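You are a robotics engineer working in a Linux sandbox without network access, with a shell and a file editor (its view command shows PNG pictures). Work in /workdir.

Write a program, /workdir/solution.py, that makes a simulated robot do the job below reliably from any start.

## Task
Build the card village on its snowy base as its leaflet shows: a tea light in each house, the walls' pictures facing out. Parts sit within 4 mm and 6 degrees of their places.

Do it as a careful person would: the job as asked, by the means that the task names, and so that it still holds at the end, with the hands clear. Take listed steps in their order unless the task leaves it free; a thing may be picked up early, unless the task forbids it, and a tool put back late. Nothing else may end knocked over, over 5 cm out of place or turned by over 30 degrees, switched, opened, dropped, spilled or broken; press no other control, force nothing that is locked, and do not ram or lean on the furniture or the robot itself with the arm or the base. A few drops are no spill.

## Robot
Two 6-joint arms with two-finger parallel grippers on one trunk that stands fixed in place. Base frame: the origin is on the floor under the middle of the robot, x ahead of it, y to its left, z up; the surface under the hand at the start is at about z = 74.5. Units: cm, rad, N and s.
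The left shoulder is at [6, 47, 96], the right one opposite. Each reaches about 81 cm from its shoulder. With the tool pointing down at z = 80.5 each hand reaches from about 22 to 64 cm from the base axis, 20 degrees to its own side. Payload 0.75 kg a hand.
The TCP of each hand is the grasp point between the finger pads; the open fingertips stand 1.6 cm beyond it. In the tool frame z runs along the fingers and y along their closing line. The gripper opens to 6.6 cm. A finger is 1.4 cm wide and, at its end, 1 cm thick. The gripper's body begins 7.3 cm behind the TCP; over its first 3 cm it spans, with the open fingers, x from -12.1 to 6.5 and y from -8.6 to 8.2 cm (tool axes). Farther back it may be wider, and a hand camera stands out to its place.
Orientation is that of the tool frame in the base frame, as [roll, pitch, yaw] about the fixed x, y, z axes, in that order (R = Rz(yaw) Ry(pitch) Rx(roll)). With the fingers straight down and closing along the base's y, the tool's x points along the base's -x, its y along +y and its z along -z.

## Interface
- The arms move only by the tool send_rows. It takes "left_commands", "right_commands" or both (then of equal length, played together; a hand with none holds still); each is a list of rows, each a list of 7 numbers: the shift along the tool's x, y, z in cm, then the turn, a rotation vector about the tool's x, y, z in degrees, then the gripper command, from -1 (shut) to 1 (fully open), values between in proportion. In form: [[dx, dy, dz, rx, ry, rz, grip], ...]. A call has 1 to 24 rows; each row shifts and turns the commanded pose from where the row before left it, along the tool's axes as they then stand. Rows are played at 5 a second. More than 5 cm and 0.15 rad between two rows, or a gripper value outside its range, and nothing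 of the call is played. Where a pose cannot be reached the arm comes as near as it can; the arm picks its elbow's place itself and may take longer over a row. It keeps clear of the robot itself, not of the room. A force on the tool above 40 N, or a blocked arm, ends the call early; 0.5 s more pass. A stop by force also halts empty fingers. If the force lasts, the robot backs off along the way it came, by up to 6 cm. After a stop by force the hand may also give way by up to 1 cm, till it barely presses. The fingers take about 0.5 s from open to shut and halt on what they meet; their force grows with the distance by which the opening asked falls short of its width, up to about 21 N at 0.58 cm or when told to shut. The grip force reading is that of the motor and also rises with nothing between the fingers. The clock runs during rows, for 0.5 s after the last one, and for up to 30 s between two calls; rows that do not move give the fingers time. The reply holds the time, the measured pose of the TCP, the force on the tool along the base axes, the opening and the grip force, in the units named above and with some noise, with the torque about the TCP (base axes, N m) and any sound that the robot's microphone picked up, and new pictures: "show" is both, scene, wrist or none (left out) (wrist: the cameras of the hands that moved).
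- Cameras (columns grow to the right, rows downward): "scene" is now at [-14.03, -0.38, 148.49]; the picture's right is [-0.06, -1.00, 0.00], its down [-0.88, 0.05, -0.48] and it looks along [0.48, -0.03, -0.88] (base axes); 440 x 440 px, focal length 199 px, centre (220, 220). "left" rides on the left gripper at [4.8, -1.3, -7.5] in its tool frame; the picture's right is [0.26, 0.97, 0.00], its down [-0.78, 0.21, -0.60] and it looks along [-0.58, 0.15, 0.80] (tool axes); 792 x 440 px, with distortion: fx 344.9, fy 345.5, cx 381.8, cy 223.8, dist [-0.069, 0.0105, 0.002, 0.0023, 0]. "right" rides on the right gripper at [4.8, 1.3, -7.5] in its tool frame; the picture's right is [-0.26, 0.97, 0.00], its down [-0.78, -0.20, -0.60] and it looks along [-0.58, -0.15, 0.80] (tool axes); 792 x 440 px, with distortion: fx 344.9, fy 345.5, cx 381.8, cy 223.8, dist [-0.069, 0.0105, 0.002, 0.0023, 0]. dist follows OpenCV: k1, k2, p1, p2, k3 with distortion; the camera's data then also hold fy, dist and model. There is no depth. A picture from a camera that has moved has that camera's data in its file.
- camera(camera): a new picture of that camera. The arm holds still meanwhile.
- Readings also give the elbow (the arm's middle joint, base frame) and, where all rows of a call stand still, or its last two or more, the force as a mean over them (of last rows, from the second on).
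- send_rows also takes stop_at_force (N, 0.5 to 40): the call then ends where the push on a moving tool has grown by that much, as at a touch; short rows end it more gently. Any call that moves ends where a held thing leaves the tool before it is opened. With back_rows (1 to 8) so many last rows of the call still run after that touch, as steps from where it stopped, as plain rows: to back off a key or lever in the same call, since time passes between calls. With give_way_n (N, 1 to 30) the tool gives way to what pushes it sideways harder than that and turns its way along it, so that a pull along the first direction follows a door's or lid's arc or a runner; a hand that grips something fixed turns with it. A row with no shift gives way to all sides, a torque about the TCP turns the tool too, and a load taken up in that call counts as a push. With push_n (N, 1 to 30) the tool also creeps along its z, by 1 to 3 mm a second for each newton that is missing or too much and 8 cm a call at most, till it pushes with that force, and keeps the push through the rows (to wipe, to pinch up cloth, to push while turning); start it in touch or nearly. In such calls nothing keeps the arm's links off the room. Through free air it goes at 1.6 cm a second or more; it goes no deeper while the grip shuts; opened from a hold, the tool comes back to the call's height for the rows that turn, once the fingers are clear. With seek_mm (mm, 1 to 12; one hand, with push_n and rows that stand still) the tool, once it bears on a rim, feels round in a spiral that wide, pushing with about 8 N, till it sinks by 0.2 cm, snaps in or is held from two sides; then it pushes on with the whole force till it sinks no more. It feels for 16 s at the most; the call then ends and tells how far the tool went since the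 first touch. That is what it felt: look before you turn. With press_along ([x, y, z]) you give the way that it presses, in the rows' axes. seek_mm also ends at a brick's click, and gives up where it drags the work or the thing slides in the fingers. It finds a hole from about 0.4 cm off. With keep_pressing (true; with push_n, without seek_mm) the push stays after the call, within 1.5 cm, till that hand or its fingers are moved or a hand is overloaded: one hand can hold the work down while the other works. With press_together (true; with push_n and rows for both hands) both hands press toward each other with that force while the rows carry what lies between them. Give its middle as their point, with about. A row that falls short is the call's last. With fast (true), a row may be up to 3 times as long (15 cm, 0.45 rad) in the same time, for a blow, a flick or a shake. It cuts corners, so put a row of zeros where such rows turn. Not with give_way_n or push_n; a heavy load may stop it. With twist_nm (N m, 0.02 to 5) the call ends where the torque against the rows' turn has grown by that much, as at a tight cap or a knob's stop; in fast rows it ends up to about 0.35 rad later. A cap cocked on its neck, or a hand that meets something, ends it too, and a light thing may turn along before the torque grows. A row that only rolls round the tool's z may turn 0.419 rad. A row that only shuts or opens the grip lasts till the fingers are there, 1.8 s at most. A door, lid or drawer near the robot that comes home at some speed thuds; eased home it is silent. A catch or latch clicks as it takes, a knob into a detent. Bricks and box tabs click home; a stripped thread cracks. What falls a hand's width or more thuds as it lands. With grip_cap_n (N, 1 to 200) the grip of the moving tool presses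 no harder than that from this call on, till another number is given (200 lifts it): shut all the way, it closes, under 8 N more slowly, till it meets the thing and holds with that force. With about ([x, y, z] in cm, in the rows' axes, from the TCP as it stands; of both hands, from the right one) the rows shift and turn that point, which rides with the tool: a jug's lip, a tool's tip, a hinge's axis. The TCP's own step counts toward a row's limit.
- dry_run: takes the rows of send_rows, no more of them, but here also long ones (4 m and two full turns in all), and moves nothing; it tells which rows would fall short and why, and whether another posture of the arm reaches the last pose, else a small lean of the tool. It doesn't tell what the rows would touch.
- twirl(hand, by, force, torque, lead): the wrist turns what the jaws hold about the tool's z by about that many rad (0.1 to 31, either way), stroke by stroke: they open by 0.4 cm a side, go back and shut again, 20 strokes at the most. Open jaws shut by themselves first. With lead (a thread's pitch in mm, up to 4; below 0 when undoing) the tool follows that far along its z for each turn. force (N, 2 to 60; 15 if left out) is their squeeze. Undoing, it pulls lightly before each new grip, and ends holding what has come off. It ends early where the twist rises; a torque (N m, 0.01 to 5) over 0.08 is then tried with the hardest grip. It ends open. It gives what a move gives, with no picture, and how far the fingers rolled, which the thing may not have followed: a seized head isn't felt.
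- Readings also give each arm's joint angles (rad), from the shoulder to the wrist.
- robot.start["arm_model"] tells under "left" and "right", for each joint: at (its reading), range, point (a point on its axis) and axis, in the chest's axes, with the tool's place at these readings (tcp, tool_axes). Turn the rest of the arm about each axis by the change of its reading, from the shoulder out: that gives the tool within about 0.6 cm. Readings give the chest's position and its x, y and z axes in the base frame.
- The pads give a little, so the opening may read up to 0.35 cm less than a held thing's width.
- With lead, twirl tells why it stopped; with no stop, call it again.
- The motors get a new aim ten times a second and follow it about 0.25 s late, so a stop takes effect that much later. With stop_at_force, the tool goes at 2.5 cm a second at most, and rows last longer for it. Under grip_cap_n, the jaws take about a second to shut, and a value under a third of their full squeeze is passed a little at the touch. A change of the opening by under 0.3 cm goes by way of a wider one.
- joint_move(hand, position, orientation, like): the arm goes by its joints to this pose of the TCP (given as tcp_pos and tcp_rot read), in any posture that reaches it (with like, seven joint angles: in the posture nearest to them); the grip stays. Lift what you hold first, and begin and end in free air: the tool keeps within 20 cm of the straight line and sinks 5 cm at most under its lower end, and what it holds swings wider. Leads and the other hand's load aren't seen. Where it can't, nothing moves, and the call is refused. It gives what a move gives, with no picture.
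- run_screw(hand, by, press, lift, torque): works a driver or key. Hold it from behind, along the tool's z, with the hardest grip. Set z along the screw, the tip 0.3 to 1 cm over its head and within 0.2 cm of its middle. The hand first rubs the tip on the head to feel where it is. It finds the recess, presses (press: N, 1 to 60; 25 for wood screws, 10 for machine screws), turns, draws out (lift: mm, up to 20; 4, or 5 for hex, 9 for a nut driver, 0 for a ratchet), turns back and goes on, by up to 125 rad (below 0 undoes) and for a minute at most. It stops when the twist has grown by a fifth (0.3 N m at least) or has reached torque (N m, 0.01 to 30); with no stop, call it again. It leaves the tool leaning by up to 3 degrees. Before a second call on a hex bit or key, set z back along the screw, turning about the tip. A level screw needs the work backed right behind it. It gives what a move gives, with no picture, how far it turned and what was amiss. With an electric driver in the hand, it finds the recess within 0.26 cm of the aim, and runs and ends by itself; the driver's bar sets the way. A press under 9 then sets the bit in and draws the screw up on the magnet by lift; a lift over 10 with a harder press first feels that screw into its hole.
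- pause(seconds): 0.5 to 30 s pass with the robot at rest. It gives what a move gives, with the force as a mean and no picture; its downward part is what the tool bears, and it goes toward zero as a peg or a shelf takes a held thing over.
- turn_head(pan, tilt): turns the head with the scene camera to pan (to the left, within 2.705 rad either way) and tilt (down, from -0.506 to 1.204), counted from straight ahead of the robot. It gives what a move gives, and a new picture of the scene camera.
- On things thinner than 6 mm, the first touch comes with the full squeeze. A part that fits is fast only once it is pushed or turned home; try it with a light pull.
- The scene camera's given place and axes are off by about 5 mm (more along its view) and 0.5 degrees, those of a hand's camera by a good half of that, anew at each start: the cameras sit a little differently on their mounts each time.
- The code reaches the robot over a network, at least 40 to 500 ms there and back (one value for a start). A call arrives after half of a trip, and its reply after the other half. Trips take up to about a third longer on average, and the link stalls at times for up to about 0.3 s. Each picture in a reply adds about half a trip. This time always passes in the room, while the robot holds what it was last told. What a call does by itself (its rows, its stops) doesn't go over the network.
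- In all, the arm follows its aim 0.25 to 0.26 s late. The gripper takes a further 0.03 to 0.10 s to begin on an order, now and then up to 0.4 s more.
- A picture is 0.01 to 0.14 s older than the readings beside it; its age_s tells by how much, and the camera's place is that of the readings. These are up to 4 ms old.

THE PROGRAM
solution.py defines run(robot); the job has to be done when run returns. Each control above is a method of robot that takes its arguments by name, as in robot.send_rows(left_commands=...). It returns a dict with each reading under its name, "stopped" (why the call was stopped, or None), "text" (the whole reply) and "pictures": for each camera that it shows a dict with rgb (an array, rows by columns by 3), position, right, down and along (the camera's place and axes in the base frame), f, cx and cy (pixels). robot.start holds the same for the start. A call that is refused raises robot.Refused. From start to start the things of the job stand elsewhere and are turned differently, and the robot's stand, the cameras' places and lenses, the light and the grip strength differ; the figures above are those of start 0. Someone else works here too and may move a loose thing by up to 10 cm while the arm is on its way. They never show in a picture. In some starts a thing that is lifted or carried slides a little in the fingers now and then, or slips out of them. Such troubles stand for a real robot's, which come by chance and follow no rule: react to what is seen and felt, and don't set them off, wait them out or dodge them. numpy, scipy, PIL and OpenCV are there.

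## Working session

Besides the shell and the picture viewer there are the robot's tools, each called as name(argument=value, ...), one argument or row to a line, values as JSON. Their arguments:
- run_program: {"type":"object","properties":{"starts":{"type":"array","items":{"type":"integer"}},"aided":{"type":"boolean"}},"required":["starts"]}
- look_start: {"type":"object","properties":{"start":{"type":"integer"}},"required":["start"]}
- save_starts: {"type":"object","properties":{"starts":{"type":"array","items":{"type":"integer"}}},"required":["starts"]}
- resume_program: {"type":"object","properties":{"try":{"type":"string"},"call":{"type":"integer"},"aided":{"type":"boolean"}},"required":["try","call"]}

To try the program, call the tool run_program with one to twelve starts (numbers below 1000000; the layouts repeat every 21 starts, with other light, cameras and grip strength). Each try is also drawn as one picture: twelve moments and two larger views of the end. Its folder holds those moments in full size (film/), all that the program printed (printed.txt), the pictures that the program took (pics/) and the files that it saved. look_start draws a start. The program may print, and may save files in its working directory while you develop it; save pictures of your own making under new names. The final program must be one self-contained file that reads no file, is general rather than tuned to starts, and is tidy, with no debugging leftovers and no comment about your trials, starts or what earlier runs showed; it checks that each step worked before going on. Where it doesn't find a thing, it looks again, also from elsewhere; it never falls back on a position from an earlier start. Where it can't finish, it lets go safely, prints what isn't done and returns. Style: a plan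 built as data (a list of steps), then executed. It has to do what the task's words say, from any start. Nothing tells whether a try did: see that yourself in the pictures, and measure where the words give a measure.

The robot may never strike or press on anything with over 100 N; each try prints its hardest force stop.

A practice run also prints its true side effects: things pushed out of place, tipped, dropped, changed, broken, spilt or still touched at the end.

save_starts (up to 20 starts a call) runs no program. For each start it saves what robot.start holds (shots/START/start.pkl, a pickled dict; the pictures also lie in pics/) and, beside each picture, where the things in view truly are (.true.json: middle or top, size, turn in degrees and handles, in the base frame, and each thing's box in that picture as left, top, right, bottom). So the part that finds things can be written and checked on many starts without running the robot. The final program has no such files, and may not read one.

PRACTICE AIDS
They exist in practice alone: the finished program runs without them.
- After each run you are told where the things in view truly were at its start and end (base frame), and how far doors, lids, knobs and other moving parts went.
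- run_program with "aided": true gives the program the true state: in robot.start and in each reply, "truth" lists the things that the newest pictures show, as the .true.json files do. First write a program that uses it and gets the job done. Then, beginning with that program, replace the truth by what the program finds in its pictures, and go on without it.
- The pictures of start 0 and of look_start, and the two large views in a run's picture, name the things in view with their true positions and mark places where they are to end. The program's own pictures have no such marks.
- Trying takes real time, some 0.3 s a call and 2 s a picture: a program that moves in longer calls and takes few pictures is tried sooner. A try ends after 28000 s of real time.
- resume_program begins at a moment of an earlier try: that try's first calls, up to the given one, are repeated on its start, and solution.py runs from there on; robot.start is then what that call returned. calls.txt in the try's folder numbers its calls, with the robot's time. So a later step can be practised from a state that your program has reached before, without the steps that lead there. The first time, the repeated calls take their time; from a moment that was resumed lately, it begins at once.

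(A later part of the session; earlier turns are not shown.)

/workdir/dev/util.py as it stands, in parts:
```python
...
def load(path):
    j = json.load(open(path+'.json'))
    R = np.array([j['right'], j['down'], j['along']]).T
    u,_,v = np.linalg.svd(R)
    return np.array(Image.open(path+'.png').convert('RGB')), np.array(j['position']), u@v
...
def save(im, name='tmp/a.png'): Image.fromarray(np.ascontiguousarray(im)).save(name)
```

run_program(
  starts=[210,211,212,213,214,219,221,222,223,224,227,229],
)

```text
start 210: the program ran to its end; ended at 2466 s after 891 calls; force stops 0; side effects: none; picture: runs/031_start210/film.png
truly, at the start (base frame, cm): village base middle [36.4, -2.8, 75.4], turned -81.0 degrees; battery tea light middle [64.0, 9.4, 76.3], turned 20.0 degrees; snowy roof middle [41.1, 21.0, 77.5], turned -87.0 degrees; door wall middle [49.8, -6.3, 79.6], turned -90.0 degrees; gable wall middle [56.1, 0.0, 79.6], turned -90.0 degrees; window wall middle [50.0, 18.9, 78.0], turned -90.0 degrees; window wall middle [49.7, -23.1, 78.0], turned -90.0 degrees; battery tea light middle [32.0, -27.8, 76.3], turned -111.0 degrees; snowy roof middle [40.5, -25.5, 77.5], turned -95.0 degrees; door wall middle [56.2, 16.8, 80.6], turned -90.0 degrees; gable wall middle [56.0, -16.8, 80.6], turned -90.0 degrees; window wall middle [56.0, -8.4, 79.0], turned -90.0 degrees; window wall middle [49.9, 2.1, 79.0], turned -90.0 degrees; short fir half middle [50.0, 10.5, 78.5], turned -90.0 degrees; tall fir half middle [56.1, 8.4, 79.7], turned -90.0 degrees; short fir half middle [49.8, -14.7, 78.5], turned -90.0 degrees
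truly, at the end (base frame, cm): village base middle [36.4, -2.8, 75.4], turned -81.0 degrees; snowy roof middle [36.7, 2.2, 83.3], turned 99.0 degrees; door wall middle [33.9, 1.7, 79.6], turned -81.0 degrees; gable wall middle [39.7, 2.7, 79.6], turned 99.0 degrees; window wall middle [36.3, 5.1, 78.0], turned -171.0 degrees; snowy roof middle [38.3, -7.5, 85.3], turned 99.0 degrees; door wall middle [35.4, -8.0, 80.6], turned -81.0 degrees; gable wall middle [41.2, -7.1, 80.6], turned 99.0 degrees; window wall middle [37.8, -4.6, 79.0], turned -171.0 degrees; short fir half middle [32.3, 9.3, 78.5], turned -81.0 degrees; tall fir half middle [32.3, 9.3, 80.6], turned -171.0 degrees; short fir half middle [36.1, -15.6, 78.5], turned 99.0 degrees; tall fir half middle [36.2, -15.6, 80.6], turned 9.0 degrees; hook-backed envelope middle [37.2, -36.8, 75.9], turned -90.0 degrees; folded red t-shirt middle [45.2, 38.5, 77.6], turned -89.0 degrees; envelope rest middle [41.5, -36.8, 75.1], turned 0.0 degrees
The village is built.

start 211: the program ran to its end; ended at 2784 s after 942 calls; force stops 0; side effects: none; picture: runs/031_start211/film.png
truly, at the start (base frame, cm): village base middle [37.0, 4.2, 75.4], turned -87.0 degrees; battery tea light middle [34.3, 27.0, 76.3], turned 174.0 degrees; snowy roof middle [42.2, 26.2, 77.5], turned -90.0 degrees; door wall middle [51.9, -0.2, 79.6], turned -90.0 degrees; gable wall middle [58.1, 6.2, 79.6], turned -90.0 degrees; window wall middle [51.9, 25.0, 78.0], turned -90.0 degrees; window wall middle [51.9, -17.0, 78.0], turned -90.0 degrees; battery tea light middle [65.8, -12.9, 76.3], turned -165.0 degrees; snowy roof middle [36.9, -22.4, 77.5], turned 164.0 degrees; door wall middle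 [58.1, 23.0, 80.6], turned -90.0 degrees; gable wall middle [58.1, -10.6, 80.6], turned -90.0 degrees; window wall middle [58.1, -2.2, 79.0], turned -90.0 degrees; window wall middle [51.9, 8.2, 79.0], turned -90.0 degrees; short fir half middle [51.9, 16.6, 78.5], turned -90.0 degrees; tall fir half middle [58.1, 14.6, 79.7], turned -90.0 degrees; short fir half middle [51.9, -8.6, 78.5], turned -90.0 degrees
truly, at the end (base frame, cm): village base middle [37.1, 4.1, 75.4], turned -87.0 degrees; snowy roof middle [38.0, 9.1, 83.3], turned 93.0 degrees; door wall middle [35.0, 8.9, 79.6], turned -87.0 degrees; snowy roof middle [38.6, -0.8, 85.3], turned 93.0 degrees; door wall middle [35.6, -0.9, 80.6], turned -87.0 degrees; short fir half middle [34.2, 16.5, 78.5], turned -87.0 degrees; tall fir half middle [34.2, 16.5, 80.6], turned 3.0 degrees; short fir half middle [35.6, -8.6, 78.5], turned -87.0 degrees; hook-backed envelope middle [37.2, -31.8, 75.9], turned -90.0 degrees; envelope rest middle [41.5, -31.8, 75.1], turned 0.0 degrees; folded red t-shirt middle [45.2, 43.5, 77.6], turned -89.0 degrees; hook-backed envelope middle [45.8, -31.8, 75.9], turned -90.0 degrees; scored flipbook cover middle [42.0, -43.0, 75.1], turned to 6.9 degrees (shut 90.0, open 0.0); folded red t-shirt middle [45.5, 43.9, 75.5], turned -91.0 degrees; scored flipbook spine middle [42.0, -47.5, 74.6], turned to -0.0 degrees (shut 90.0, open 0.0); scored flipbook pocket middle [34.1, -53.4, 75.1], turned to 20.0 degrees (shut 90.0, open 0.0)
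truly, parts that move: scored flipbook cover turns from 90 (shut) to 0 (open) degrees: 6.9 at the start, 6.9 to 6.9 on the way, 6.9 at the end; scored flipbook spine turns from 90 (shut) to 0 (open) degrees: -0 at the start, -0 to -0 on the way, -0 at the end; scored flipbook pocket turns from 90 (shut) to 0 (open) degrees: 20 at the start, 20 to 20 on the way, 20 at the end
The village is built.

start 212: the program ran to its end; ended at 2611 s after 875 calls; force stops 0; side effects: none; picture: runs/031_start212/film.png
truly, at the start (base frame, cm): village base middle [34.2, -14.2, 75.4], turned -90.0 degrees; battery tea light middle [28.3, 10.6, 76.3], turned 54.0 degrees; snowy roof middle [37.0, 9.7, 77.5], turned -99.0 degrees; door wall middle [52.7, -17.7, 79.6], turned -89.0 degrees; gable wall middle [58.8, -11.3, 79.6], turned -89.0 degrees; window wall middle [52.4, 7.5, 78.0], turned -89.0 degrees; window wall middle [52.9, -34.5, 78.0], turned -89.0 degrees; battery tea light middle [45.6, -15.2, 76.3], turned 81.0 degrees; snowy roof middle [67.3, -22.7, 77.5], turned 172.0 degrees; door wall middle [58.6, 5.5, 80.6], turned -89.0 degrees; gable wall middle [59.0, -28.1, 80.6], turned -89.0 degrees; window wall middle [58.9, -19.7, 79.0], turned -89.0 degrees; window wall middle [52.6, -9.3, 79.0], turned -89.0 degrees; short fir half middle [52.5, -0.9, 78.5], turned -89.0 degrees; tall fir half middle [58.7, -2.9, 79.7], turned -89.0 degrees; short fir half middle [52.8, -26.1, 78.5], turned -89.0 degrees
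truly, at the end (base frame, cm): village base middle [34.1, -14.3, 75.4], turned -90.0 degrees; snowy roof middle [35.4, -9.4, 83.3], turned 90.0 degrees; door wall middle [32.4, -9.4, 79.6], turned -90.0 degrees; gable wall middle [38.3, -9.4, 79.6], turned 90.0 degrees; window wall middle [35.4, -6.5, 78.0], turned 180.0 degrees; window wall middle [35.4, -12.4, 78.0], turned 0.0 degrees; snowy roof middle [35.4, -19.2, 85.3], turned -90.0 degrees; door wall middle [32.4, -19.2, 80.6], turned -90.0 degrees; gable wall middle [38.3, -19.2, 80.6], turned 89.0 degrees; window wall middle [35.3, -22.2, 79.0], turned 0.0 degrees; short fir half middle [32.0, -1.7, 78.5], turned -90.0 degrees; tall fir half middle [31.9, -26.9, 80.6], turned -179.0 degrees; short fir half middle [31.9, -26.9, 78.5], turned 90.0 degrees; tall fir half middle [32.0, -1.7, 80.6], turned 0.0 degrees; folded red t-shirt middle [45.2, 28.5, 77.6], turned -89.0 degrees; hook-backed envelope middle [37.2, -46.8, 75.9], turned -90.0 degrees
The village is built.

start 213: the program ran to its end; ended at 2479 s after 870 calls; force stops 0; side effects: none; picture: runs/031_start213/film.png
truly, at the start (base frame, cm): village base middle [36.7, -12.3, 75.4], turned -96.0 degrees; battery tea light middle [33.2, 9.7, 76.3], turned 112.0 degrees; snowy roof middle [42.2, 11.2, 77.5], turned -90.0 degrees; door wall middle [52.9, -14.4, 79.6], turned -98.0 degrees; gable wall middle [59.9, -9.0, 79.6], turned -98.0 degrees; window wall middle [56.5, 10.5, 78.0], turned -98.0 degrees; window wall middle [50.4, -31.1, 78.0], turned -98.0 degrees; battery tea light middle [31.3, -35.8, 76.3], turned -17.0 degrees; snowy roof middle [42.2, -35.2, 77.5], turned -90.0 degrees; door wall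 middle [62.4, 7.6, 80.6], turned -98.0 degrees; gable wall middle [57.5, -25.6, 80.6], turned -98.0 degrees; window wall middle [58.7, -17.3, 79.0], turned -98.0 degrees; window wall middle [54.1, -6.1, 79.0], turned -98.0 degrees; short fir half middle [55.3, 2.2, 78.5], turned -98.0 degrees; tall fir half middle [61.1, -0.7, 79.7], turned -98.0 degrees; short fir half middle [51.6, -22.7, 78.5], turned -98.0 degrees
truly, at the end (base frame, cm): village base middle [36.6, -12.3, 75.4], turned -96.0 degrees; snowy roof middle [38.4, -7.6, 83.3], turned -96.0 degrees; door wall middle [35.4, -7.3, 79.6], turned -96.0 degrees; gable wall middle [41.3, -7.9, 79.6], turned 84.0 degrees; window wall middle [38.6, -4.7, 78.0], turned 174.0 degrees; snowy roof middle [37.4, -17.4, 85.3], turned 84.0 degrees; door wall middle [34.3, -17.0, 80.6], turned -96.0 degrees; gable wall middle [40.2, -17.7, 80.6], turned 84.0 degrees; window wall middle [37.6, -14.4, 79.0], turned 174.0 degrees; window wall middle [36.9, -20.2, 79.0], turned -6.0 degrees; short fir half middle [35.8, 0.4, 78.5], turned -96.0 degrees; tall fir half middle [33.1, -24.6, 80.6], turned 174.0 degrees; short fir half middle [33.1, -24.7, 78.5], turned 84.0 degrees; tall fir half middle [35.9, 0.5, 80.6], turned -5.0 degrees; folded red t-shirt middle [45.2, 28.5, 77.6], turned -89.0 degrees; hook-backed envelope middle [37.2, -46.8, 75.9], turned -90.0 degrees
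The village is built.

start 214: the program ran to its end; ended at 2591 s after 897 calls; force stops 0; side effects: none; picture: runs/031_start214/film.png
truly, at the start (base frame, cm): village base middle [40.7, -2.2, 75.4], turned 97.0 degrees; battery tea light middle [28.7, 18.9, 76.3], turned -123.0 degrees; snowy roof middle [37.2, 20.4, 77.5], turned -96.0 degrees; door wall middle [53.4, -4.1, 79.6], turned -87.0 degrees; gable wall middle [59.2, 2.6, 79.6], turned -87.0 degrees; window wall middle [51.9, 21.0, 78.0], turned -87.0 degrees; window wall middle [54.4, -20.9, 78.0], turned -87.0 degrees; battery tea light middle [29.5, -35.8, 76.3], turned -56.0 degrees; snowy roof middle [42.0, -24.6, 77.5], turned -92.0 degrees; door wall middle [58.2, 19.4, 80.6], turned -87.0 degrees; gable wall middle [60.2, -14.2, 80.6], turned -87.0 degrees; window wall middle [59.7, -5.8, 79.0], turned -87.0 degrees; window wall middle [52.9, 4.2, 79.0], turned -87.0 degrees; short fir half middle [52.4, 12.6, 78.5], turned -87.0 degrees; tall fir half middle [58.7, 11.0, 79.7], turned -87.0 degrees; short fir half middle [53.9, -12.5, 78.5], turned -87.0 degrees
truly, at the end (base frame, cm): village base middle [40.7, -2.1, 75.4], turned 96.0 degrees; snowy roof middle [38.9, 2.7, 85.3], turned -83.0 degrees; gable wall middle [37.1, -7.4, 79.6], turned -83.0 degrees; snowy roof middle [40.0, -7.1, 83.3], turned -84.0 degrees; door wall middle [41.9, 3.0, 80.6], turned 96.0 degrees; gable wall middle [36.0, 2.3, 80.6], turned -83.0 degrees; window wall middle [39.3, -0.3, 79.0], turned 6.0 degrees; window wall middle [38.7, 5.6, 79.0], turned -174.0 degrees; short fir half middle [41.5, 10.6, 78.5], turned -84.0 degrees; tall fir half middle [41.6, 10.6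, 80.6], turned -174.0 degrees; short fir half middle [44.3, -14.3, 78.5], turned 96.0 degrees; tall fir half middle [44.3, -14.3, 80.6], turned 6.0 degrees; hook-backed envelope middle [37.2, -36.8, 75.9], turned -90.0 degrees; envelope rest middle [41.5, -36.8, 75.1], turned 0.0 degrees; folded red t-shirt middle [45.2, 38.5, 77.6], turned -89.0 degrees; hook-backed envelope middle [45.8, -36.8, 75.9], turned -90.0 degrees
The village is built.

start 219: the program ran to its end; ended at 3041 s after 947 calls; force stops 0; side effects: none; picture: runs/031_start219/film.png
truly, at the start (base frame, cm): village base middle [38.8, 1.8, 75.4], turned -85.0 degrees; battery tea light middle [28.5, 25.2, 76.3], turned 40.0 degrees; snowy roof middle [39.4, 26.5, 77.5], turned 89.0 degrees; door wall middle [50.9, -2.4, 79.6], turned -91.0 degrees; gable wall middle [57.2, 3.9, 79.6], turned -91.0 degrees; window wall middle [51.1, 22.8, 78.0], turned -91.0 degrees; window wall middle [50.8, -19.2, 78.0], turned -91.0 degrees; battery tea light middle [30.0, -24.3, 76.3], turned 30.0 degrees; snowy roof middle [42.5, -21.0, 77.5], turned -101.0 degrees; door wall middle [57.3, 20.7, 80.6], turned -91.0 degrees; gable wall middle [57.0, -12.9, 80.6], turned -91.0 degrees; window wall middle [57.1, -4.5, 79.0], turned -91.0 degrees; window wall middle [51.0, 6.0, 79.0], turned -91.0 degrees; short fir half middle [51.1, 14.4, 78.5], turned -91.0 degrees; tall fir half middle [57.2, 12.3, 79.7], turned -91.0 degrees; short fir half middle [50.8, -10.8, 78.5], turned -91.0 degrees
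truly, at the end (base frame, cm): village base middle [38.8, 1.8, 75.4], turned -85.0 degrees; snowy roof middle [39.6, 6.8, 83.3], turned -85.0 degrees; door wall middle [36.6, 6.5, 79.6], turned -85.0 degrees; gable wall middle [42.5, 7.0, 79.6], turned 95.0 degrees; window wall middle [39.3, 9.7, 78.0], turned -175.0 degrees; snowy roof middle [40.5, -3.0, 85.3], turned -86.0 degrees; door wall middle [37.4, -3.2, 80.6], turned -85.0 degrees; window wall middle [40.1, -0.1, 79.0], turned -175.0 degrees; short fir half middle [35.5, 14.1, 78.5], turned -85.0 degrees; tall fir half middle [35.5, 14.1, 80.6], turned -175.0 degrees; short fir half middle [37.7, -10.9, 78.5], turned -85.0 degrees; hook-backed envelope middle [37.2, -31.8, 75.9], turned -90.0 degrees; envelope rest middle [41.5, -31.8, 75.1], turned 0.0 degrees; folded red t-shirt middle [45.2, 43.5, 77.6], turned -89.0 degrees; hook-backed envelope middle [45.8, -31.8, 75.9], turned -90.0 degrees; scored flipbook cover middle [42.0, -43.0, 75.1], turned to 6.9 degrees (shut 90.0, open 0.0)
truly, parts that move: scored flipbook cover turns from 90 (shut) to 0 (open) degrees: 6.9 at the start, 6.9 to 6.9 on the way, 6.9 at the end
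The village is built.

start 221: the program ran to its end; ended at 2468 s after 904 calls; force stops 0; side effects: none; picture: runs/031_start221/film.png
truly, at the start (base frame, cm): village base middle [37.6, 2.1, 75.4], turned -83.0 degrees; battery tea light middle [31.1, 28.1, 76.3], turned -90.0 degrees; snowy roof middle [40.5, 25.8, 77.5], turned -74.0 degrees; door wall middle [50.6, 1.0, 79.6], turned -88.0 degrees; gable wall middle [56.6, 7.6, 79.6], turned -88.0 degrees; window wall middle [49.9, 26.2, 78.0], turned -88.0 degrees; window wall middle [51.0, -15.8, 78.0], turned -88.0 degrees; battery tea light middle [64.0, -23.9, 76.3], turned 4.0 degrees; snowy roof middle [34.8, -21.9, 77.5], turned -56.0 degrees; door wall middle [56.1, 24.4, 80.6], turned -88.0 degrees; gable wall middle [57.0, -9.2, 80.6], turned -88.0 degrees; window wall middle [56.8, -0.8, 79.0], turned -88.0 degrees; window wall middle [50.3, 9.4, 79.0], turned -88.0 degrees; short fir half middle [50.1, 17.8, 78.5], turned -88.0 degrees; tall fir half middle [56.3, 16.0, 79.7], turned -88.0 degrees; short fir half middle [50.8, -7.4, 78.5], turned -88.0 degrees
truly, at the end (base frame, cm): village base middle [37.5, 2.1, 75.4], turned -83.0 degrees; snowy roof middle [38.2, 7.1, 83.3], turned 97.0 degrees; door wall middle [35.1, 6.7, 79.6], turned -83.0 degrees; gable wall middle [41.0, 7.5, 79.6], turned 97.0 degrees; window wall middle [37.7, 10.0, 78.0], turned -173.0 degrees; snowy roof middle [39.5, -2.6, 85.3], turned -83.0 degrees; door wall middle [36.4, -3.0, 80.6], turned -83.0 degrees; window wall middle [38.9, 0.3, 79.0], turned -173.0 degrees; short fir half middle [33.7, 14.3, 78.5], turned -83.0 degrees; tall fir half middle [33.8, 14.3, 80.6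], turned -173.0 degrees; short fir half middle [37.0, -10.6, 78.5], turned -83.0 degrees; tall fir half middle [37.0, -10.6, 80.6], turned 8.0 degrees; hook-backed envelope middle [37.2, -31.8, 75.9], turned -90.0 degrees; envelope rest middle [41.5, -31.8, 75.1], turned 0.0 degrees; folded red t-shirt middle [45.2, 43.5, 77.6], turned -89.0 degrees; scored flipbook cover middle [42.0, -43.0, 75.1], turned to 6.9 degrees (shut 90.0, open 0.0)
truly, parts that move: scored flipbook cover turns from 90 (shut) to 0 (open) degrees: 6.9 at the start, 6.9 to 6.9 on the way, 6.9 at the end
The village is built.

start 222: the program ran to its end; ended at 2488 s after 875 calls; force stops 0; side effects: none; picture: runs/031_start222/film.png
truly, at the start (base frame, cm): village base middle [35.8, -3.8, 75.4], turned -101.0 degrees; battery tea light middle [27.0, 20.8, 76.3], turned -178.0 degrees; snowy roof middle [38.9, 20.3, 77.5], turned 76.0 degrees; door wall middle [48.6, -3.6, 79.6], turned -92.0 degrees; gable wall middle [55.0, 2.6, 79.6], turned -92.0 degrees; window wall middle [49.3, 21.6, 78.0], turned -92.0 degrees; window wall middle [48.1, -20.4, 78.0], turned -92.0 degrees; battery tea light middle [69.9, -22.5, 76.3], turned 95.0 degrees; snowy roof middle [33.8, -27.7, 77.5], turned 3.0 degrees; door wall middle [55.4, 19.4, 80.6], turned -92.0 degrees; gable wall middle [54.5, -14.2, 80.6], turned -92.0 degrees; window wall middle [54.7, -5.8, 79.0], turned -92.0 degrees; window wall middle [48.8, 4.8, 79.0], turned -92.0 degrees; short fir half middle [49.0, 13.2, 78.5], turned -92.0 degrees; tall fir half middle [55.2, 11.0, 79.7], turned -92.0 degrees; short fir half middle [48.3, -12.0, 78.5], turned -92.0 degrees
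truly, at the end (base frame, cm): village base middle [35.8, -3.8, 75.4], turned -101.0 degrees; snowy roof middle [37.9, 0.8, 83.3], turned -101.0 degrees; door wall middle [35.0, 1.4, 79.6], turned -101.0 degrees; gable wall middle [40.8, 0.3, 79.6], turned 79.0 degrees; window wall middle [38.5, 3.7, 78.0], turned 169.0 degrees; snowy roof middle [36.0, -8.8, 85.3], turned -101.0 degrees; door wall middle [33.2, -8.2, 80.6], turned -101.0 degrees; short fir half middle [36.0, 9.0, 78.5], turned -101.0 degrees; tall fir half middle [36.0, 9.1, 80.6], turned 169.0 degrees; short fir half middle [31.4, -15.8, 78.5], turned -101.0 degrees; tall fir half middle [31.4, -15.8, 80.6], turned -11.0 degrees; hook-backed envelope middle [37.2, -36.8, 75.9], turned -90.0 degrees; folded red t-shirt middle [45.2, 38.5, 77.6], turned -89.0 degrees; envelope rest middle [41.5, -36.8, 75.1], turned 0.0 degrees; hook-backed envelope middle [45.8, -36.8, 75.9], turned -90.0 degrees; folded red t-shirt middle [45.5, 38.9, 75.5], turned -91.0 degrees
Setback: the light is not where it was.
The village is built.

start 223: the program ran to its end; ended at 2806 s after 967 calls; force stops 0; side effects: none; picture: runs/031_start223/film.png
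truly, at the start (base frame, cm): village base middle [33.5, -12.9, 75.4], turned -88.0 degrees; battery tea light middle [45.3, -15.8, 76.3], turned 146.0 degrees; snowy roof middle [42.5, 10.4, 77.5], turned -85.0 degrees; door wall middle [54.3, -14.8, 79.6], turned -89.0 degrees; gable wall middle [60.4, -8.4, 79.6], turned -89.0 degrees; window wall middle [54.0, 10.4, 78.0], turned -89.0 degrees; window wall middle [54.5, -31.6, 78.0], turned -89.0 degrees; battery tea light middle [32.3, -37.4, 76.3], turned 34.0 degrees; snowy roof middle [45.5, -36.7, 77.5], turned -94.0 degrees; door wall middle [60.2, 8.4, 80.6], turned -89.0 degrees; gable wall middle [60.6, -25.2, 80.6], turned -89.0 degrees; window wall middle [60.5, -16.8, 79.0], turned -89.0 degrees; window wall middle [54.2, -6.4, 79.0], turned -89.0 degrees; short fir half middle [54.1, 2.0, 78.5], turned -89.0 degrees; tall fir half middle [60.3, 0.0, 79.7], turned -89.0 degrees; short fir half middle [54.4, -23.2, 78.5], turned -89.0 degrees
truly, at the end (base frame, cm): village base middle [33.4, -12.9, 75.4], turned -88.0 degrees; snowy roof middle [34.5, -8.0, 83.3], turned 92.0 degrees; door wall middle [31.5, -8.1, 79.6], turned -88.0 degrees; window wall middle [34.3, -5.0, 78.0], turned -178.0 degrees; snowy roof middle [34.7, -17.8, 85.3], turned 92.0 degrees; door wall middle [31.9, -17.9, 80.6], turned -88.0 degrees; gable wall middle [37.7, -17.7, 80.6], turned 92.0 degrees; window wall middle [34.9, -20.7, 79.0], turned 2.0 degrees; window wall middle [34.7, -14.8, 79.0], turned -178.0 degrees; short fir half middle [30.7, -0.5, 78.5], turned -88.0 degrees; tall fir half middle [30.7, -0.5, 80.6], turned 2.0 degrees; short fir half middle [31.7, -25.6, 78.5], turned 92.0 degrees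; tall fir half middle [31.7, -25.5, 80.6], turned -178.0 degrees; folded red t-shirt middle [45.2, 28.5, 77.6], turned -89.0 degrees; hook-backed envelope middle [37.2, -46.8, 75.9], turned -90.0 degrees; folded red t-shirt middle [45.5, 28.9, 75.5], turned -91.0 degrees
The village is built.

start 224: the program ran to its end; ended at 2486 s after 876 calls; force stops 0; side effects: none; picture: runs/031_start224/film.png
truly, at the start (base frame, cm): village base middle [34.1, 9.5, 75.4], turned -87.0 degrees; battery tea light middle [31.9, 31.2, 76.3], turned -104.0 degrees; snowy roof middle [42.2, 31.2, 77.5], turned -90.0 degrees; door wall middle [51.3, 1.1, 79.6], turned -90.0 degrees; gable wall middle [57.5, 7.5, 79.6], turned -90.0 degrees; window wall middle [51.4, 26.3, 78.0], turned -90.0 degrees; window wall middle [51.2, -15.7, 78.0], turned -90.0 degrees; battery tea light middle [44.9, -0.8, 76.3], turned -31.0 degrees; snowy roof middle [41.0, -16.5, 77.5], turned -67.0 degrees; door wall middle [57.6, 24.3, 80.6], turned -90.0 degrees; gable wall middle [57.5, -9.3, 80.6], turned -90.0 degrees; window wall middle [57.5, -0.9, 79.0], turned -90.0 degrees; window wall middle [51.3, 9.5, 79.0], turned -90.0 degrees; short fir half middle [51.3, 17.9, 78.5], turned -90.0 degrees; tall fir half middle [57.5, 15.9, 79.7], turned -90.0 degrees; short fir half middle [51.3, -7.3, 78.5], turned -90.0 degrees
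truly, at the end (base frame, cm): village base middle [34.1, 9.5, 75.4], turned -87.0 degrees; snowy roof middle [35.0, 14.5, 83.3], turned 94.0 degrees; door wall middle [32.0, 14.3, 79.6], turned -87.0 degrees; gable wall middle [38.0, 14.7, 79.6], turned 93.0 degrees; snowy roof middle [35.5, 4.7, 85.3], turned 92.0 degrees; door wall middle [32.6, 4.6, 80.6], turned -87.0 degrees; gable wall middle [38.5, 4.8, 80.6], turned 93.0 degrees; window wall middle [35.4, 7.6, 79.0], turned -177.0 degrees; short fir half middle [31.2, 22.0, 78.5], turned -87.0 degrees; tall fir half middle [31.2, 21.9, 80.6], turned 3.0 degrees; short fir half middle [32.5, -3.2, 78.5], turned -87.0 degrees; tall fir half middle [32.6, -3.1, 80.6], turned 4.0 degrees; hook-backed envelope middle [37.2, -26.8, 75.9], turned -90.0 degrees; scored flipbook cover middle [42.0, -38.0, 75.1], turned to 6.9 degrees (shut 90.0, open 0.0); scored flipbook pocket middle [34.1, -48.4, 75.1], turned to 20.0 degrees (shut 90.0, open 0.0); envelope rest middle [41.5, -26.8, 75.1], turned 0.0 degrees
truly, parts that move: scored flipbook cover turns from 90 (shut) to 0 (open) degrees: 6.9 at the start, 6.9 to 6.9 on the way, 6.9 at the end; scored flipbook pocket turns from 90 (shut) to 0 (open) degrees: 20 at the start, 20 to 20 on the way, 20 at the end
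The village is built.

start 227: the program ran to its end; ended at 3393 s after 1059 calls; force stops 0; side effects: none; picture: runs/031_start227/film.png
truly, at the start (base frame, cm): village base middle [33.9, 5.0, 75.4], turned -91.0 degrees; battery tea light middle [29.6, 29.8, 76.3], turned -67.0 degrees; snowy roof middle [42.1, 27.9, 77.5], turned -85.0 degrees; door wall middle [51.9, 4.8, 79.6], turned -90.0 degrees; gable wall middle [58.1, 11.2, 79.6], turned -90.0 degrees; window wall middle [51.9, 30.0, 78.0], turned -90.0 degrees; window wall middle [51.9, -12.0, 78.0], turned -90.0 degrees; battery tea light middle [44.8, 10.6, 76.3], turned 61.0 degrees; snowy roof middle [66.1, -14.2, 77.5], turned -163.0 degrees; door wall middle [58.1, 28.0, 80.6], turned -90.0 degrees; gable wall middle [58.1, -5.6, 80.6], turned -90.0 degrees; window wall middle [58.1, 2.8, 79.0], turned -90.0 degrees; window wall middle [51.9, 13.2, 79.0], turned -90.0 degrees; short fir half middle [51.9, 21.6, 78.5], turned -90.0 degrees; tall fir half middle [58.1, 19.6, 79.7], turned -90.0 degrees; short fir half middle [51.9, -3.6, 78.5], turned -90.0 degrees
truly, at the end (base frame, cm): village base middle [33.8, 5.0, 75.4], turned -91.0 degrees; snowy roof middle [34.9, 0.1, 85.3], turned 89.0 degrees; door wall middle [32.1, 9.9, 79.6], turned -91.0 degrees; gable wall middle [38.0, 9.8, 79.6], turned 89.0 degrees; snowy roof middle [35.2, 9.9, 83.3], turned -90.0 degrees; door wall middle [31.9, 0.1, 80.6], turned -91.0 degrees; gable wall middle [38.0, 0.0, 80.6], turned 89.0 degrees; window wall middle [34.9, 3.0, 79.0], turned 179.0 degrees; short fir half middle [31.8, 17.6, 78.5], turned -91.0 degrees; tall fir half middle [31.9, 17.6, 80.6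], turned -1.0 degrees; short fir half middle [31.3, -7.6, 78.5], turned -91.0 degrees; tall fir half middle [31.4, -7.6, 80.6], turned -1.0 degrees; hook-backed envelope middle [37.2, -26.8, 75.9], turned -90.0 degrees; scored flipbook cover middle [42.0, -38.0, 75.1], turned to 6.9 degrees (shut 90.0, open 0.0); envelope rest middle [41.5, -26.8, 75.1], turned 0.0 degrees; scored flipbook pocket middle [34.1, -48.4, 75.1], turned to 20.0 degrees (shut 90.0, open 0.0)
truly, parts that move: scored flipbook cover turns from 90 (shut) to 0 (open) degrees: 6.9 at the start, 6.9 to 6.9 on the way, 6.9 at the end; scored flipbook pocket turns from 90 (shut) to 0 (open) degrees: 20 at the start, 20 to 20 on the way, 20 at the end
Setback: the light is not where it was.
The village is built.

start 229: the program ran to its end; ended at 2610 s after 920 calls; force stops 0; side effects: none; picture: runs/031_start229/film.png
truly, at the start (base frame, cm): village base middle [35.8, -2.8, 75.4], turned -88.0 degrees; battery tea light middle [27.1, 30.4, 76.3], turned 45.0 degrees; snowy roof middle [36.9, 20.9, 77.5], turned -73.0 degrees; door wall middle [51.6, -4.7, 79.6], turned -93.0 degrees; gable wall middle [58.1, 1.4, 79.6], turned -93.0 degrees; window wall middle [52.8, 20.5, 78.0], turned -93.0 degrees; window wall middle [50.7, -21.5, 78.0], turned -93.0 degrees; battery tea light middle [32.5, -24.2, 76.3], turned 83.0 degrees; snowy roof middle [42.7, -27.1, 77.5], turned -90.0 degrees; door wall middle [58.9, 18.2, 80.6], turned -93.0 degrees; gable wall middle [57.2, -15.4, 80.6], turned -93.0 degrees; window wall middle [57.7, -7.0, 79.0], turned -93.0 degrees; window wall middle [52.0, 3.7, 79.0], turned -93.0 degrees; short fir half middle [52.4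, 12.1, 78.5], turned -93.0 degrees; tall fir half middle [58.5, 9.8, 79.7], turned -93.0 degrees; short fir half middle [51.1, -13.1, 78.5], turned -93.0 degrees
truly, at the end (base frame, cm): village base middle [35.7, -2.7, 75.4], turned -87.0 degrees; snowy roof middle [36.6, 2.2, 83.3], turned 93.0 degrees; door wall middle [33.7, 2.1, 79.6], turned -87.0 degrees; gable wall middle [39.6, 2.4, 79.6], turned 93.0 degrees; window wall middle [36.4, 5.2, 78.0], turned -178.0 degrees; snowy roof middle [37.0, -7.6, 85.3], turned 92.0 degrees; door wall middle [34.2, -7.7, 80.6], turned -87.0 degrees; gable wall middle [40.0, -7.5, 80.6], turned 93.0 degrees; window wall middle [36.9, -4.6, 79.0], turned -177.0 degrees; short fir half middle [32.9, 9.7, 78.5], turned -87.0 degrees; tall fir half middle [32.9, 9.7, 80.6], turned -177.0 degrees; short fir half middle [34.1, -15.4, 78.5], turned 93.0 degrees; tall fir half middle [34.1, -15.4, 80.6], turned 3.0 degrees; hook-backed envelope middle [37.2, -36.8, 75.9], turned -90.0 degrees; folded red t-shirt middle [45.2, 38.5, 77.6], turned -89.0 degrees; envelope rest middle [41.5, -36.8, 75.1], turned 0.0 degrees
The village is built.
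```

```bash
cd /workdir && ls runs/031_start210 runs/031_start210/film; cat > tmp/ends.txt <<'EOF'
210 b 36.4 -2.8 75.4 -81; roof 36.7 2.2 83.3 99; door 33.9 1.7 79.6 -81; gable 39.7 2.7 79.6 99; window 36.3 5.1 78.0 -171; roof 38.3 -7.5 85.3 99; door 35.4 -8.0 80.6 -81; gable 41.2 -7.1 80.6 99; window 37.8 -4.6 79.0 -171; short 32.3 9.3 78.5 -81; tall 32.3 9.3 80.6 -171; short 36.1 -15.6 78.5 99; tall 36.2 -15.6 80.6 9
211 b 37.1 4.1 75.4 -87; roof 38.0 9.1 83.3 93; door 35.0 8.9 79.6 -87; roof 38.6 -0.8 85.3 93; door 35.6 -0.9 80.6 -87; short 34.2 16.5 78.5 -87; tall 34.2 16.5 80.6 3; short 35.6 -8.6 78.5 -87
212 b 34.1 -14.3 75.4 -90; roof 35.4 -9.4 83.3 90; door 32.4 -9.4 79.6 -90; gable 38.3 -9.4 79.6 90; window 35.4 -6.5 78.0 180; window 35.4 -12.4 78.0 0; roof 35.4 -19.2 85.3 -90; door 32.4 -19.2 80.6 -90; gable 38.3 -19.2 80.6 89; window 35.3 -22.2 79.0 0; short 32.0 -1.7 78.5 -90; tall 31.9 -26.9 80.6 -179; short 31.9 -26.9 78.5 90; tall 32.0 -1.7 80.6 0
213 b 36.6 -12.3 75.4 -96; roof 38.4 -7.6 83.3 -96; door 35.4 -7.3 79.6 -96; gable 41.3 -7.9 79.6 84; window 38.6 -4.7 78.0 174; roof 37.4 -17.4 85.3 84; door 34.3 -17.0 80.6 -96; gable 40.2 -17.7 80.6 84; window 37.6 -14.4 79.0 174; window 36.9 -20.2 79.0 -6; short 35.8 0.4 78.5 -96; tall 33.1 -24.6 80.6 174; short 33.1 -24.7 78.5 84; tall 35.9 0.5 80.6 -5
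214 b 40.7 -2.1 75.4 96; roof 38.9 2.7 85.3 -83; gable 37.1 -7.4 79.6 -83; roof 40.0 -7.1 83.3 -84; door 41.9 3.0 80.6 96; gable 36.0 2.3 80.6 -83; window 39.3 -0.3 79.0 6; window 38.7 5.6 79.0 -174; short 41.5 10.6 78.5 -84; tall 41.6 10.6 80.6 -174; short 44.3 -14.3 78.5 96; tall 44.3 -14.3 80.6 6
219 b 38.8 1.8 75.4 -85; roof 39.6 6.8 83.3 -85; door 36.6 6.5 79.6 -85; gable 42.5 7.0 79.6 95; window 39.3 9.7 78.0 -175; roof 40.5 -3.0 85.3 -86; door 37.4 -3.2 80.6 -85; window 40.1 -0.1 79.0 -175; short 35.5 14.1 78.5 -85; tall 35.5 14.1 80.6 -175; short 37.7 -10.9 78.5 -85
221 b 37.5 2.1 75.4 -83; roof 38.2 7.1 83.3 97; door 35.1 6.7 79.6 -83; gable 41.0 7.5 79.6 97; window 37.7 10.0 78.0 -173; roof 39.5 -2.6 85.3 -83; door 36.4 -3.0 80.6 -83; window 38.9 0.3 79.0 -173; short 33.7 14.3 78.5 -83; tall 33.8 14.3 80.6 -173; short 37.0 -10.6 78.5 -83; tall 37.0 -10.6 80.6 8
222 b 35.8 -3.8 75.4 -101; roof 37.9 0.8 83.3 -101; door 35.0 1.4 79.6 -101; gable 40.8 0.3 79.6 79; window 38.5 3.7 78.0 169; roof 36.0 -8.8 85.3 -101; door 33.2 -8.2 80.6 -101; short 36.0 9.0 78.5 -101; tall 36.0 9.1 80.6 169; short 31.4 -15.8 78.5 -101; tall 31.4 -15.8 80.6 -11
223 b 33.4 -12.9 75.4 -88; roof 34.5 -8.0 83.3 92; door 31.5 -8.1 79.6 -88; window 34.3 -5.0 78.0 -178; roof 34.7 -17.8 85.3 92; door 31.9 -17.9 80.6 -88; gable 37.7 -17.7 80.6 92; window 34.9 -20.7 79.0 2; window 34.7 -14.8 79.0 -178; short 30.7 -0.5 78.5 -88; tall 30.7 -0.5 80.6 2; short 31.7 -25.6 78.5 92; tall 31.7 -25.5 80.6 -178
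224 b 34.1 9.5 75.4 -87; roof 35.0 14.5 83.3 94; door 32.0 14.3 79.6 -87; gable 38.0 14.7 79.6 93; roof 35.5 4.7 85.3 92; door 32.6 4.6 80.6 -87; gable 38.5 4.8 80.6 93; window 35.4 7.6 79.0 -177; short 31.2 22.0 78.5 -87; tall 31.2 21.9 80.6 3; short 32.5 -3.2 78.5 -87; tall 32.6 -3.1 80.6 4
227 b 33.8 5.0 75.4 -91; roof 34.9 0.1 85.3 89; door 32.1 9.9 79.6 -91; gable 38.0 9.8 79.6 89; roof 35.2 9.9 83.3 -90; door 31.9 0.1 80.6 -91; gable 38.0 0.0 80.6 89; window 34.9 3.0 79.0 179; short 31.8 17.6 78.5 -91; tall 31.9 17.6 80.6 -1; short 31.3 -7.6 78.5 -91; tall 31.4 -7.6 80.6 -1
229 b 35.7 -2.7 75.4 -87; roof 36.6 2.2 83.3 93; door 33.7 2.1 79.6 -87; gable 39.6 2.4 79.6 93; window 36.4 5.2 78.0 -178; roof 37.0 -7.6 85.3 92; door 34.2 -7.7 80.6 -87; gable 40.0 -7.5 80.6 93; window 36.9 -4.6 79.0 -177; short 32.9 9.7 78.5 -87; tall 32.9 9.7 80.6 -177; short 34.1 -15.4 78.5 93; tall 34.1 -15.4 80.6 3
EOF
python - <<'EOF'
import numpy as np
for line in open('tmp/ends.txt'):
    n,rest=line.split(' ',1); T=[(w.split()[0],*map(float,w.split()[1:])) for w in rest.split(';')]
    _,bx,by,_,a=T[0]; c,s=np.cos(np.radians(a)),np.sin(np.radians(a)); D=[];A=[]
    for k,x,y,z,t in T[1:]:
        u,v=c*(x-bx)+s*(y-by),-s*(x-bx)+c*(y-by); g=np.sign(u); b=int(g>0); px=4.9*g; side=np.sign(u-px)
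        w={'door':(px,-1.75,79.6+b,0,360),'gable':(px,4.15,79.6+b,180,360),'window':(px+2.95*side,1.2,78+b,90*side,360),'roof':(px,1.2,83.3+2*b,0,180),'short':(12.6*g,-2.2,78.5,0,180),'tall':(12.6*g,-2.2,80.6,90,180)}[k]
        D.append((np.linalg.norm([u-w[0],v-w[1],z-w[2]]),k)); A.append(abs((t-a-w[3]+w[4]/2)%w[4]-w[4]/2))
    print(n,len(D),'parts in view; worst %.2f cm (%s), %.0f deg'%(*max(D),max(A)))
EOF
```

```text
runs/031_start210:
calls.txt
film
film.png
pics
printed.txt
solution.py

runs/031_start210/film:
00_0s.png
01_65s.png
02_122s.png
03_200s.png
04_332s.png
05_536s.png
06_868s.png
07_1070s.png
08_1329s.png
09_1637s.png
10_2026s.png
11_2466s.png
210 12 parts in view; worst 0.13 cm (gable), 0 deg
211 7 parts in view; worst 0.10 cm (door), 0 deg
212 13 parts in view; worst 0.11 cm (window), 1 deg
213 13 parts in view; worst 0.18 cm (tall), 1 deg
214 11 parts in view; worst 0.14 cm (tall), 1 deg
219 10 parts in view; worst 0.09 cm (door), 1 deg
221 11 parts in view; worst 0.21 cm (roof), 1 deg
222 10 parts in view; worst 0.17 cm (tall), 0 deg
223 12 parts in view; worst 0.13 cm (tall), 0 deg
224 11 parts in view; worst 0.10 cm (tall), 1 deg
227 11 parts in view; worst 0.14 cm (gable), 1 deg
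229 12 parts in view; worst 0.17 cm (roof), 1 deg
```

```bash
cd /workdir && python - <<'EOF'
from PIL import Image, ImageDraw
import glob
im=Image.open('runs/031_start211/film.png'); print(im.size)
f=sorted(glob.glob('runs/031_start211/film/*'))[-1]; print(Image.open(f).size)
import os; print(sorted(os.listdir('runs/031_start211/pics'))[-8:], len(os.listdir('runs/031_start211/pics')))
EOF
```

```text
(1280, 1000)
(640, 400)
['986_right.json', '986_right.png', '990_right.json', '990_right.png', '994_left.json', '994_left.png', '999_right.json', '999_right.png'] 402
```

View /workdir/runs/031_start211/film.png

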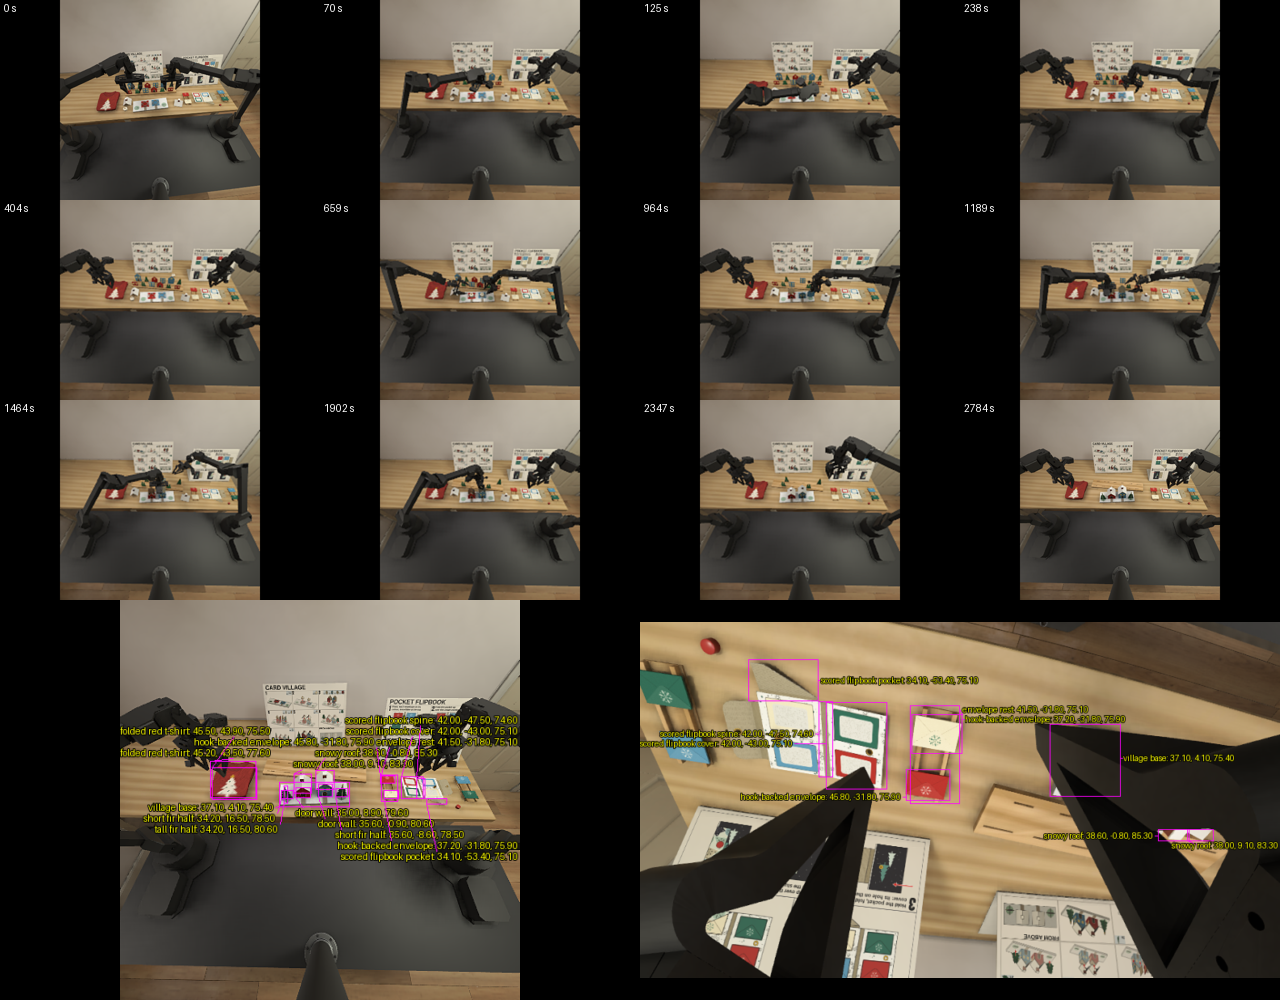

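```bash
cd /workdir && cat > dev/sheet.py <<'EOF'
# per run: the wrist pictures that look most steeply into each house late in the wall stage, and the last views of the village
import glob,json,sys,numpy as np,cv2
from PIL import Image, ImageDraw
ends={l.split()[0]:[float(v) for v in l.split(';')[0].split()[2:]] for l in open('tmp/ends.txt')}
def crop(f,pt,half,size=260):
    m=json.load(open(f[:-3]+'json')); d=np.array(pt)-m['position']; z=d@m['along']
    if z<5: return None
    u,v=m['cx']+m['f']*(d@m['right'])/z,m['cy']+m['f']*(d@m['down'])/z; r=m['f']*half/np.linalg.norm(d)
    if not(0.6*r<u<792-0.6*r and 0.6*r<v<440-0.6*r): return None
    return Image.open(f).crop((u-r,v-r,u+r,v+r)).resize((size,size),Image.BICUBIC).rotate(180),-d[2]/np.linalg.norm(d),np.linalg.norm(d)
rows=[]
for n in sys.argv[1:]:
    bx,by,_,a=ends[n]; c,s=np.cos(np.radians(a)),np.sin(np.radians(a)); P=lambda u,v,z:(bx+c*u-s*v,by+s*u+c*v,z)
    F=sorted((f for f in glob.glob(f'runs/031_start{n}/pics/*.png') if 'scene' not in f),key=lambda f:int(f.split('/')[-1].split('_')[0]))
    row=[]
    tail=[(f,crop(f,P(0,0,80),15)) for f in F[-14:]]; tail=[t for t in tail if t[1]]
    late=[(f,crop(f,P(g*9,0,80.5),9.5)) for g in(-1,1) for f in F[-5:]]; late=sorted([t for t in late if t[1]],key=lambda t:t[1][2])[:4]
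    mid=[(f,crop(f,P(0,1,78),10)) for f in F[int(.56*len(F)):int(.74*len(F))]]; mid=sorted([t for t in mid if t[1]],key=lambda t:-t[1][1])[:3]
    for f,(im,_,_) in mid+late:
        ImageDraw.Draw(im).text((3,3),n+' '+f.split('/')[-1][:-4],fill=(255,255,0)); row.append(np.array(im.convert('RGB')))
    row+=[np.zeros((260,260,3),np.uint8)]*(7-len(row)); rows.append(np.hstack(row))
Image.fromarray(np.vstack(rows)).save('tmp/b.png')
EOF
python dev/sheet.py 210 211 212 213 214 219; cp tmp/b.png tmp/b1.png; python dev/sheet.py 221 222 223 224 227 229; cp tmp/b.png tmp/b2.png
```

```text
(no output)
```

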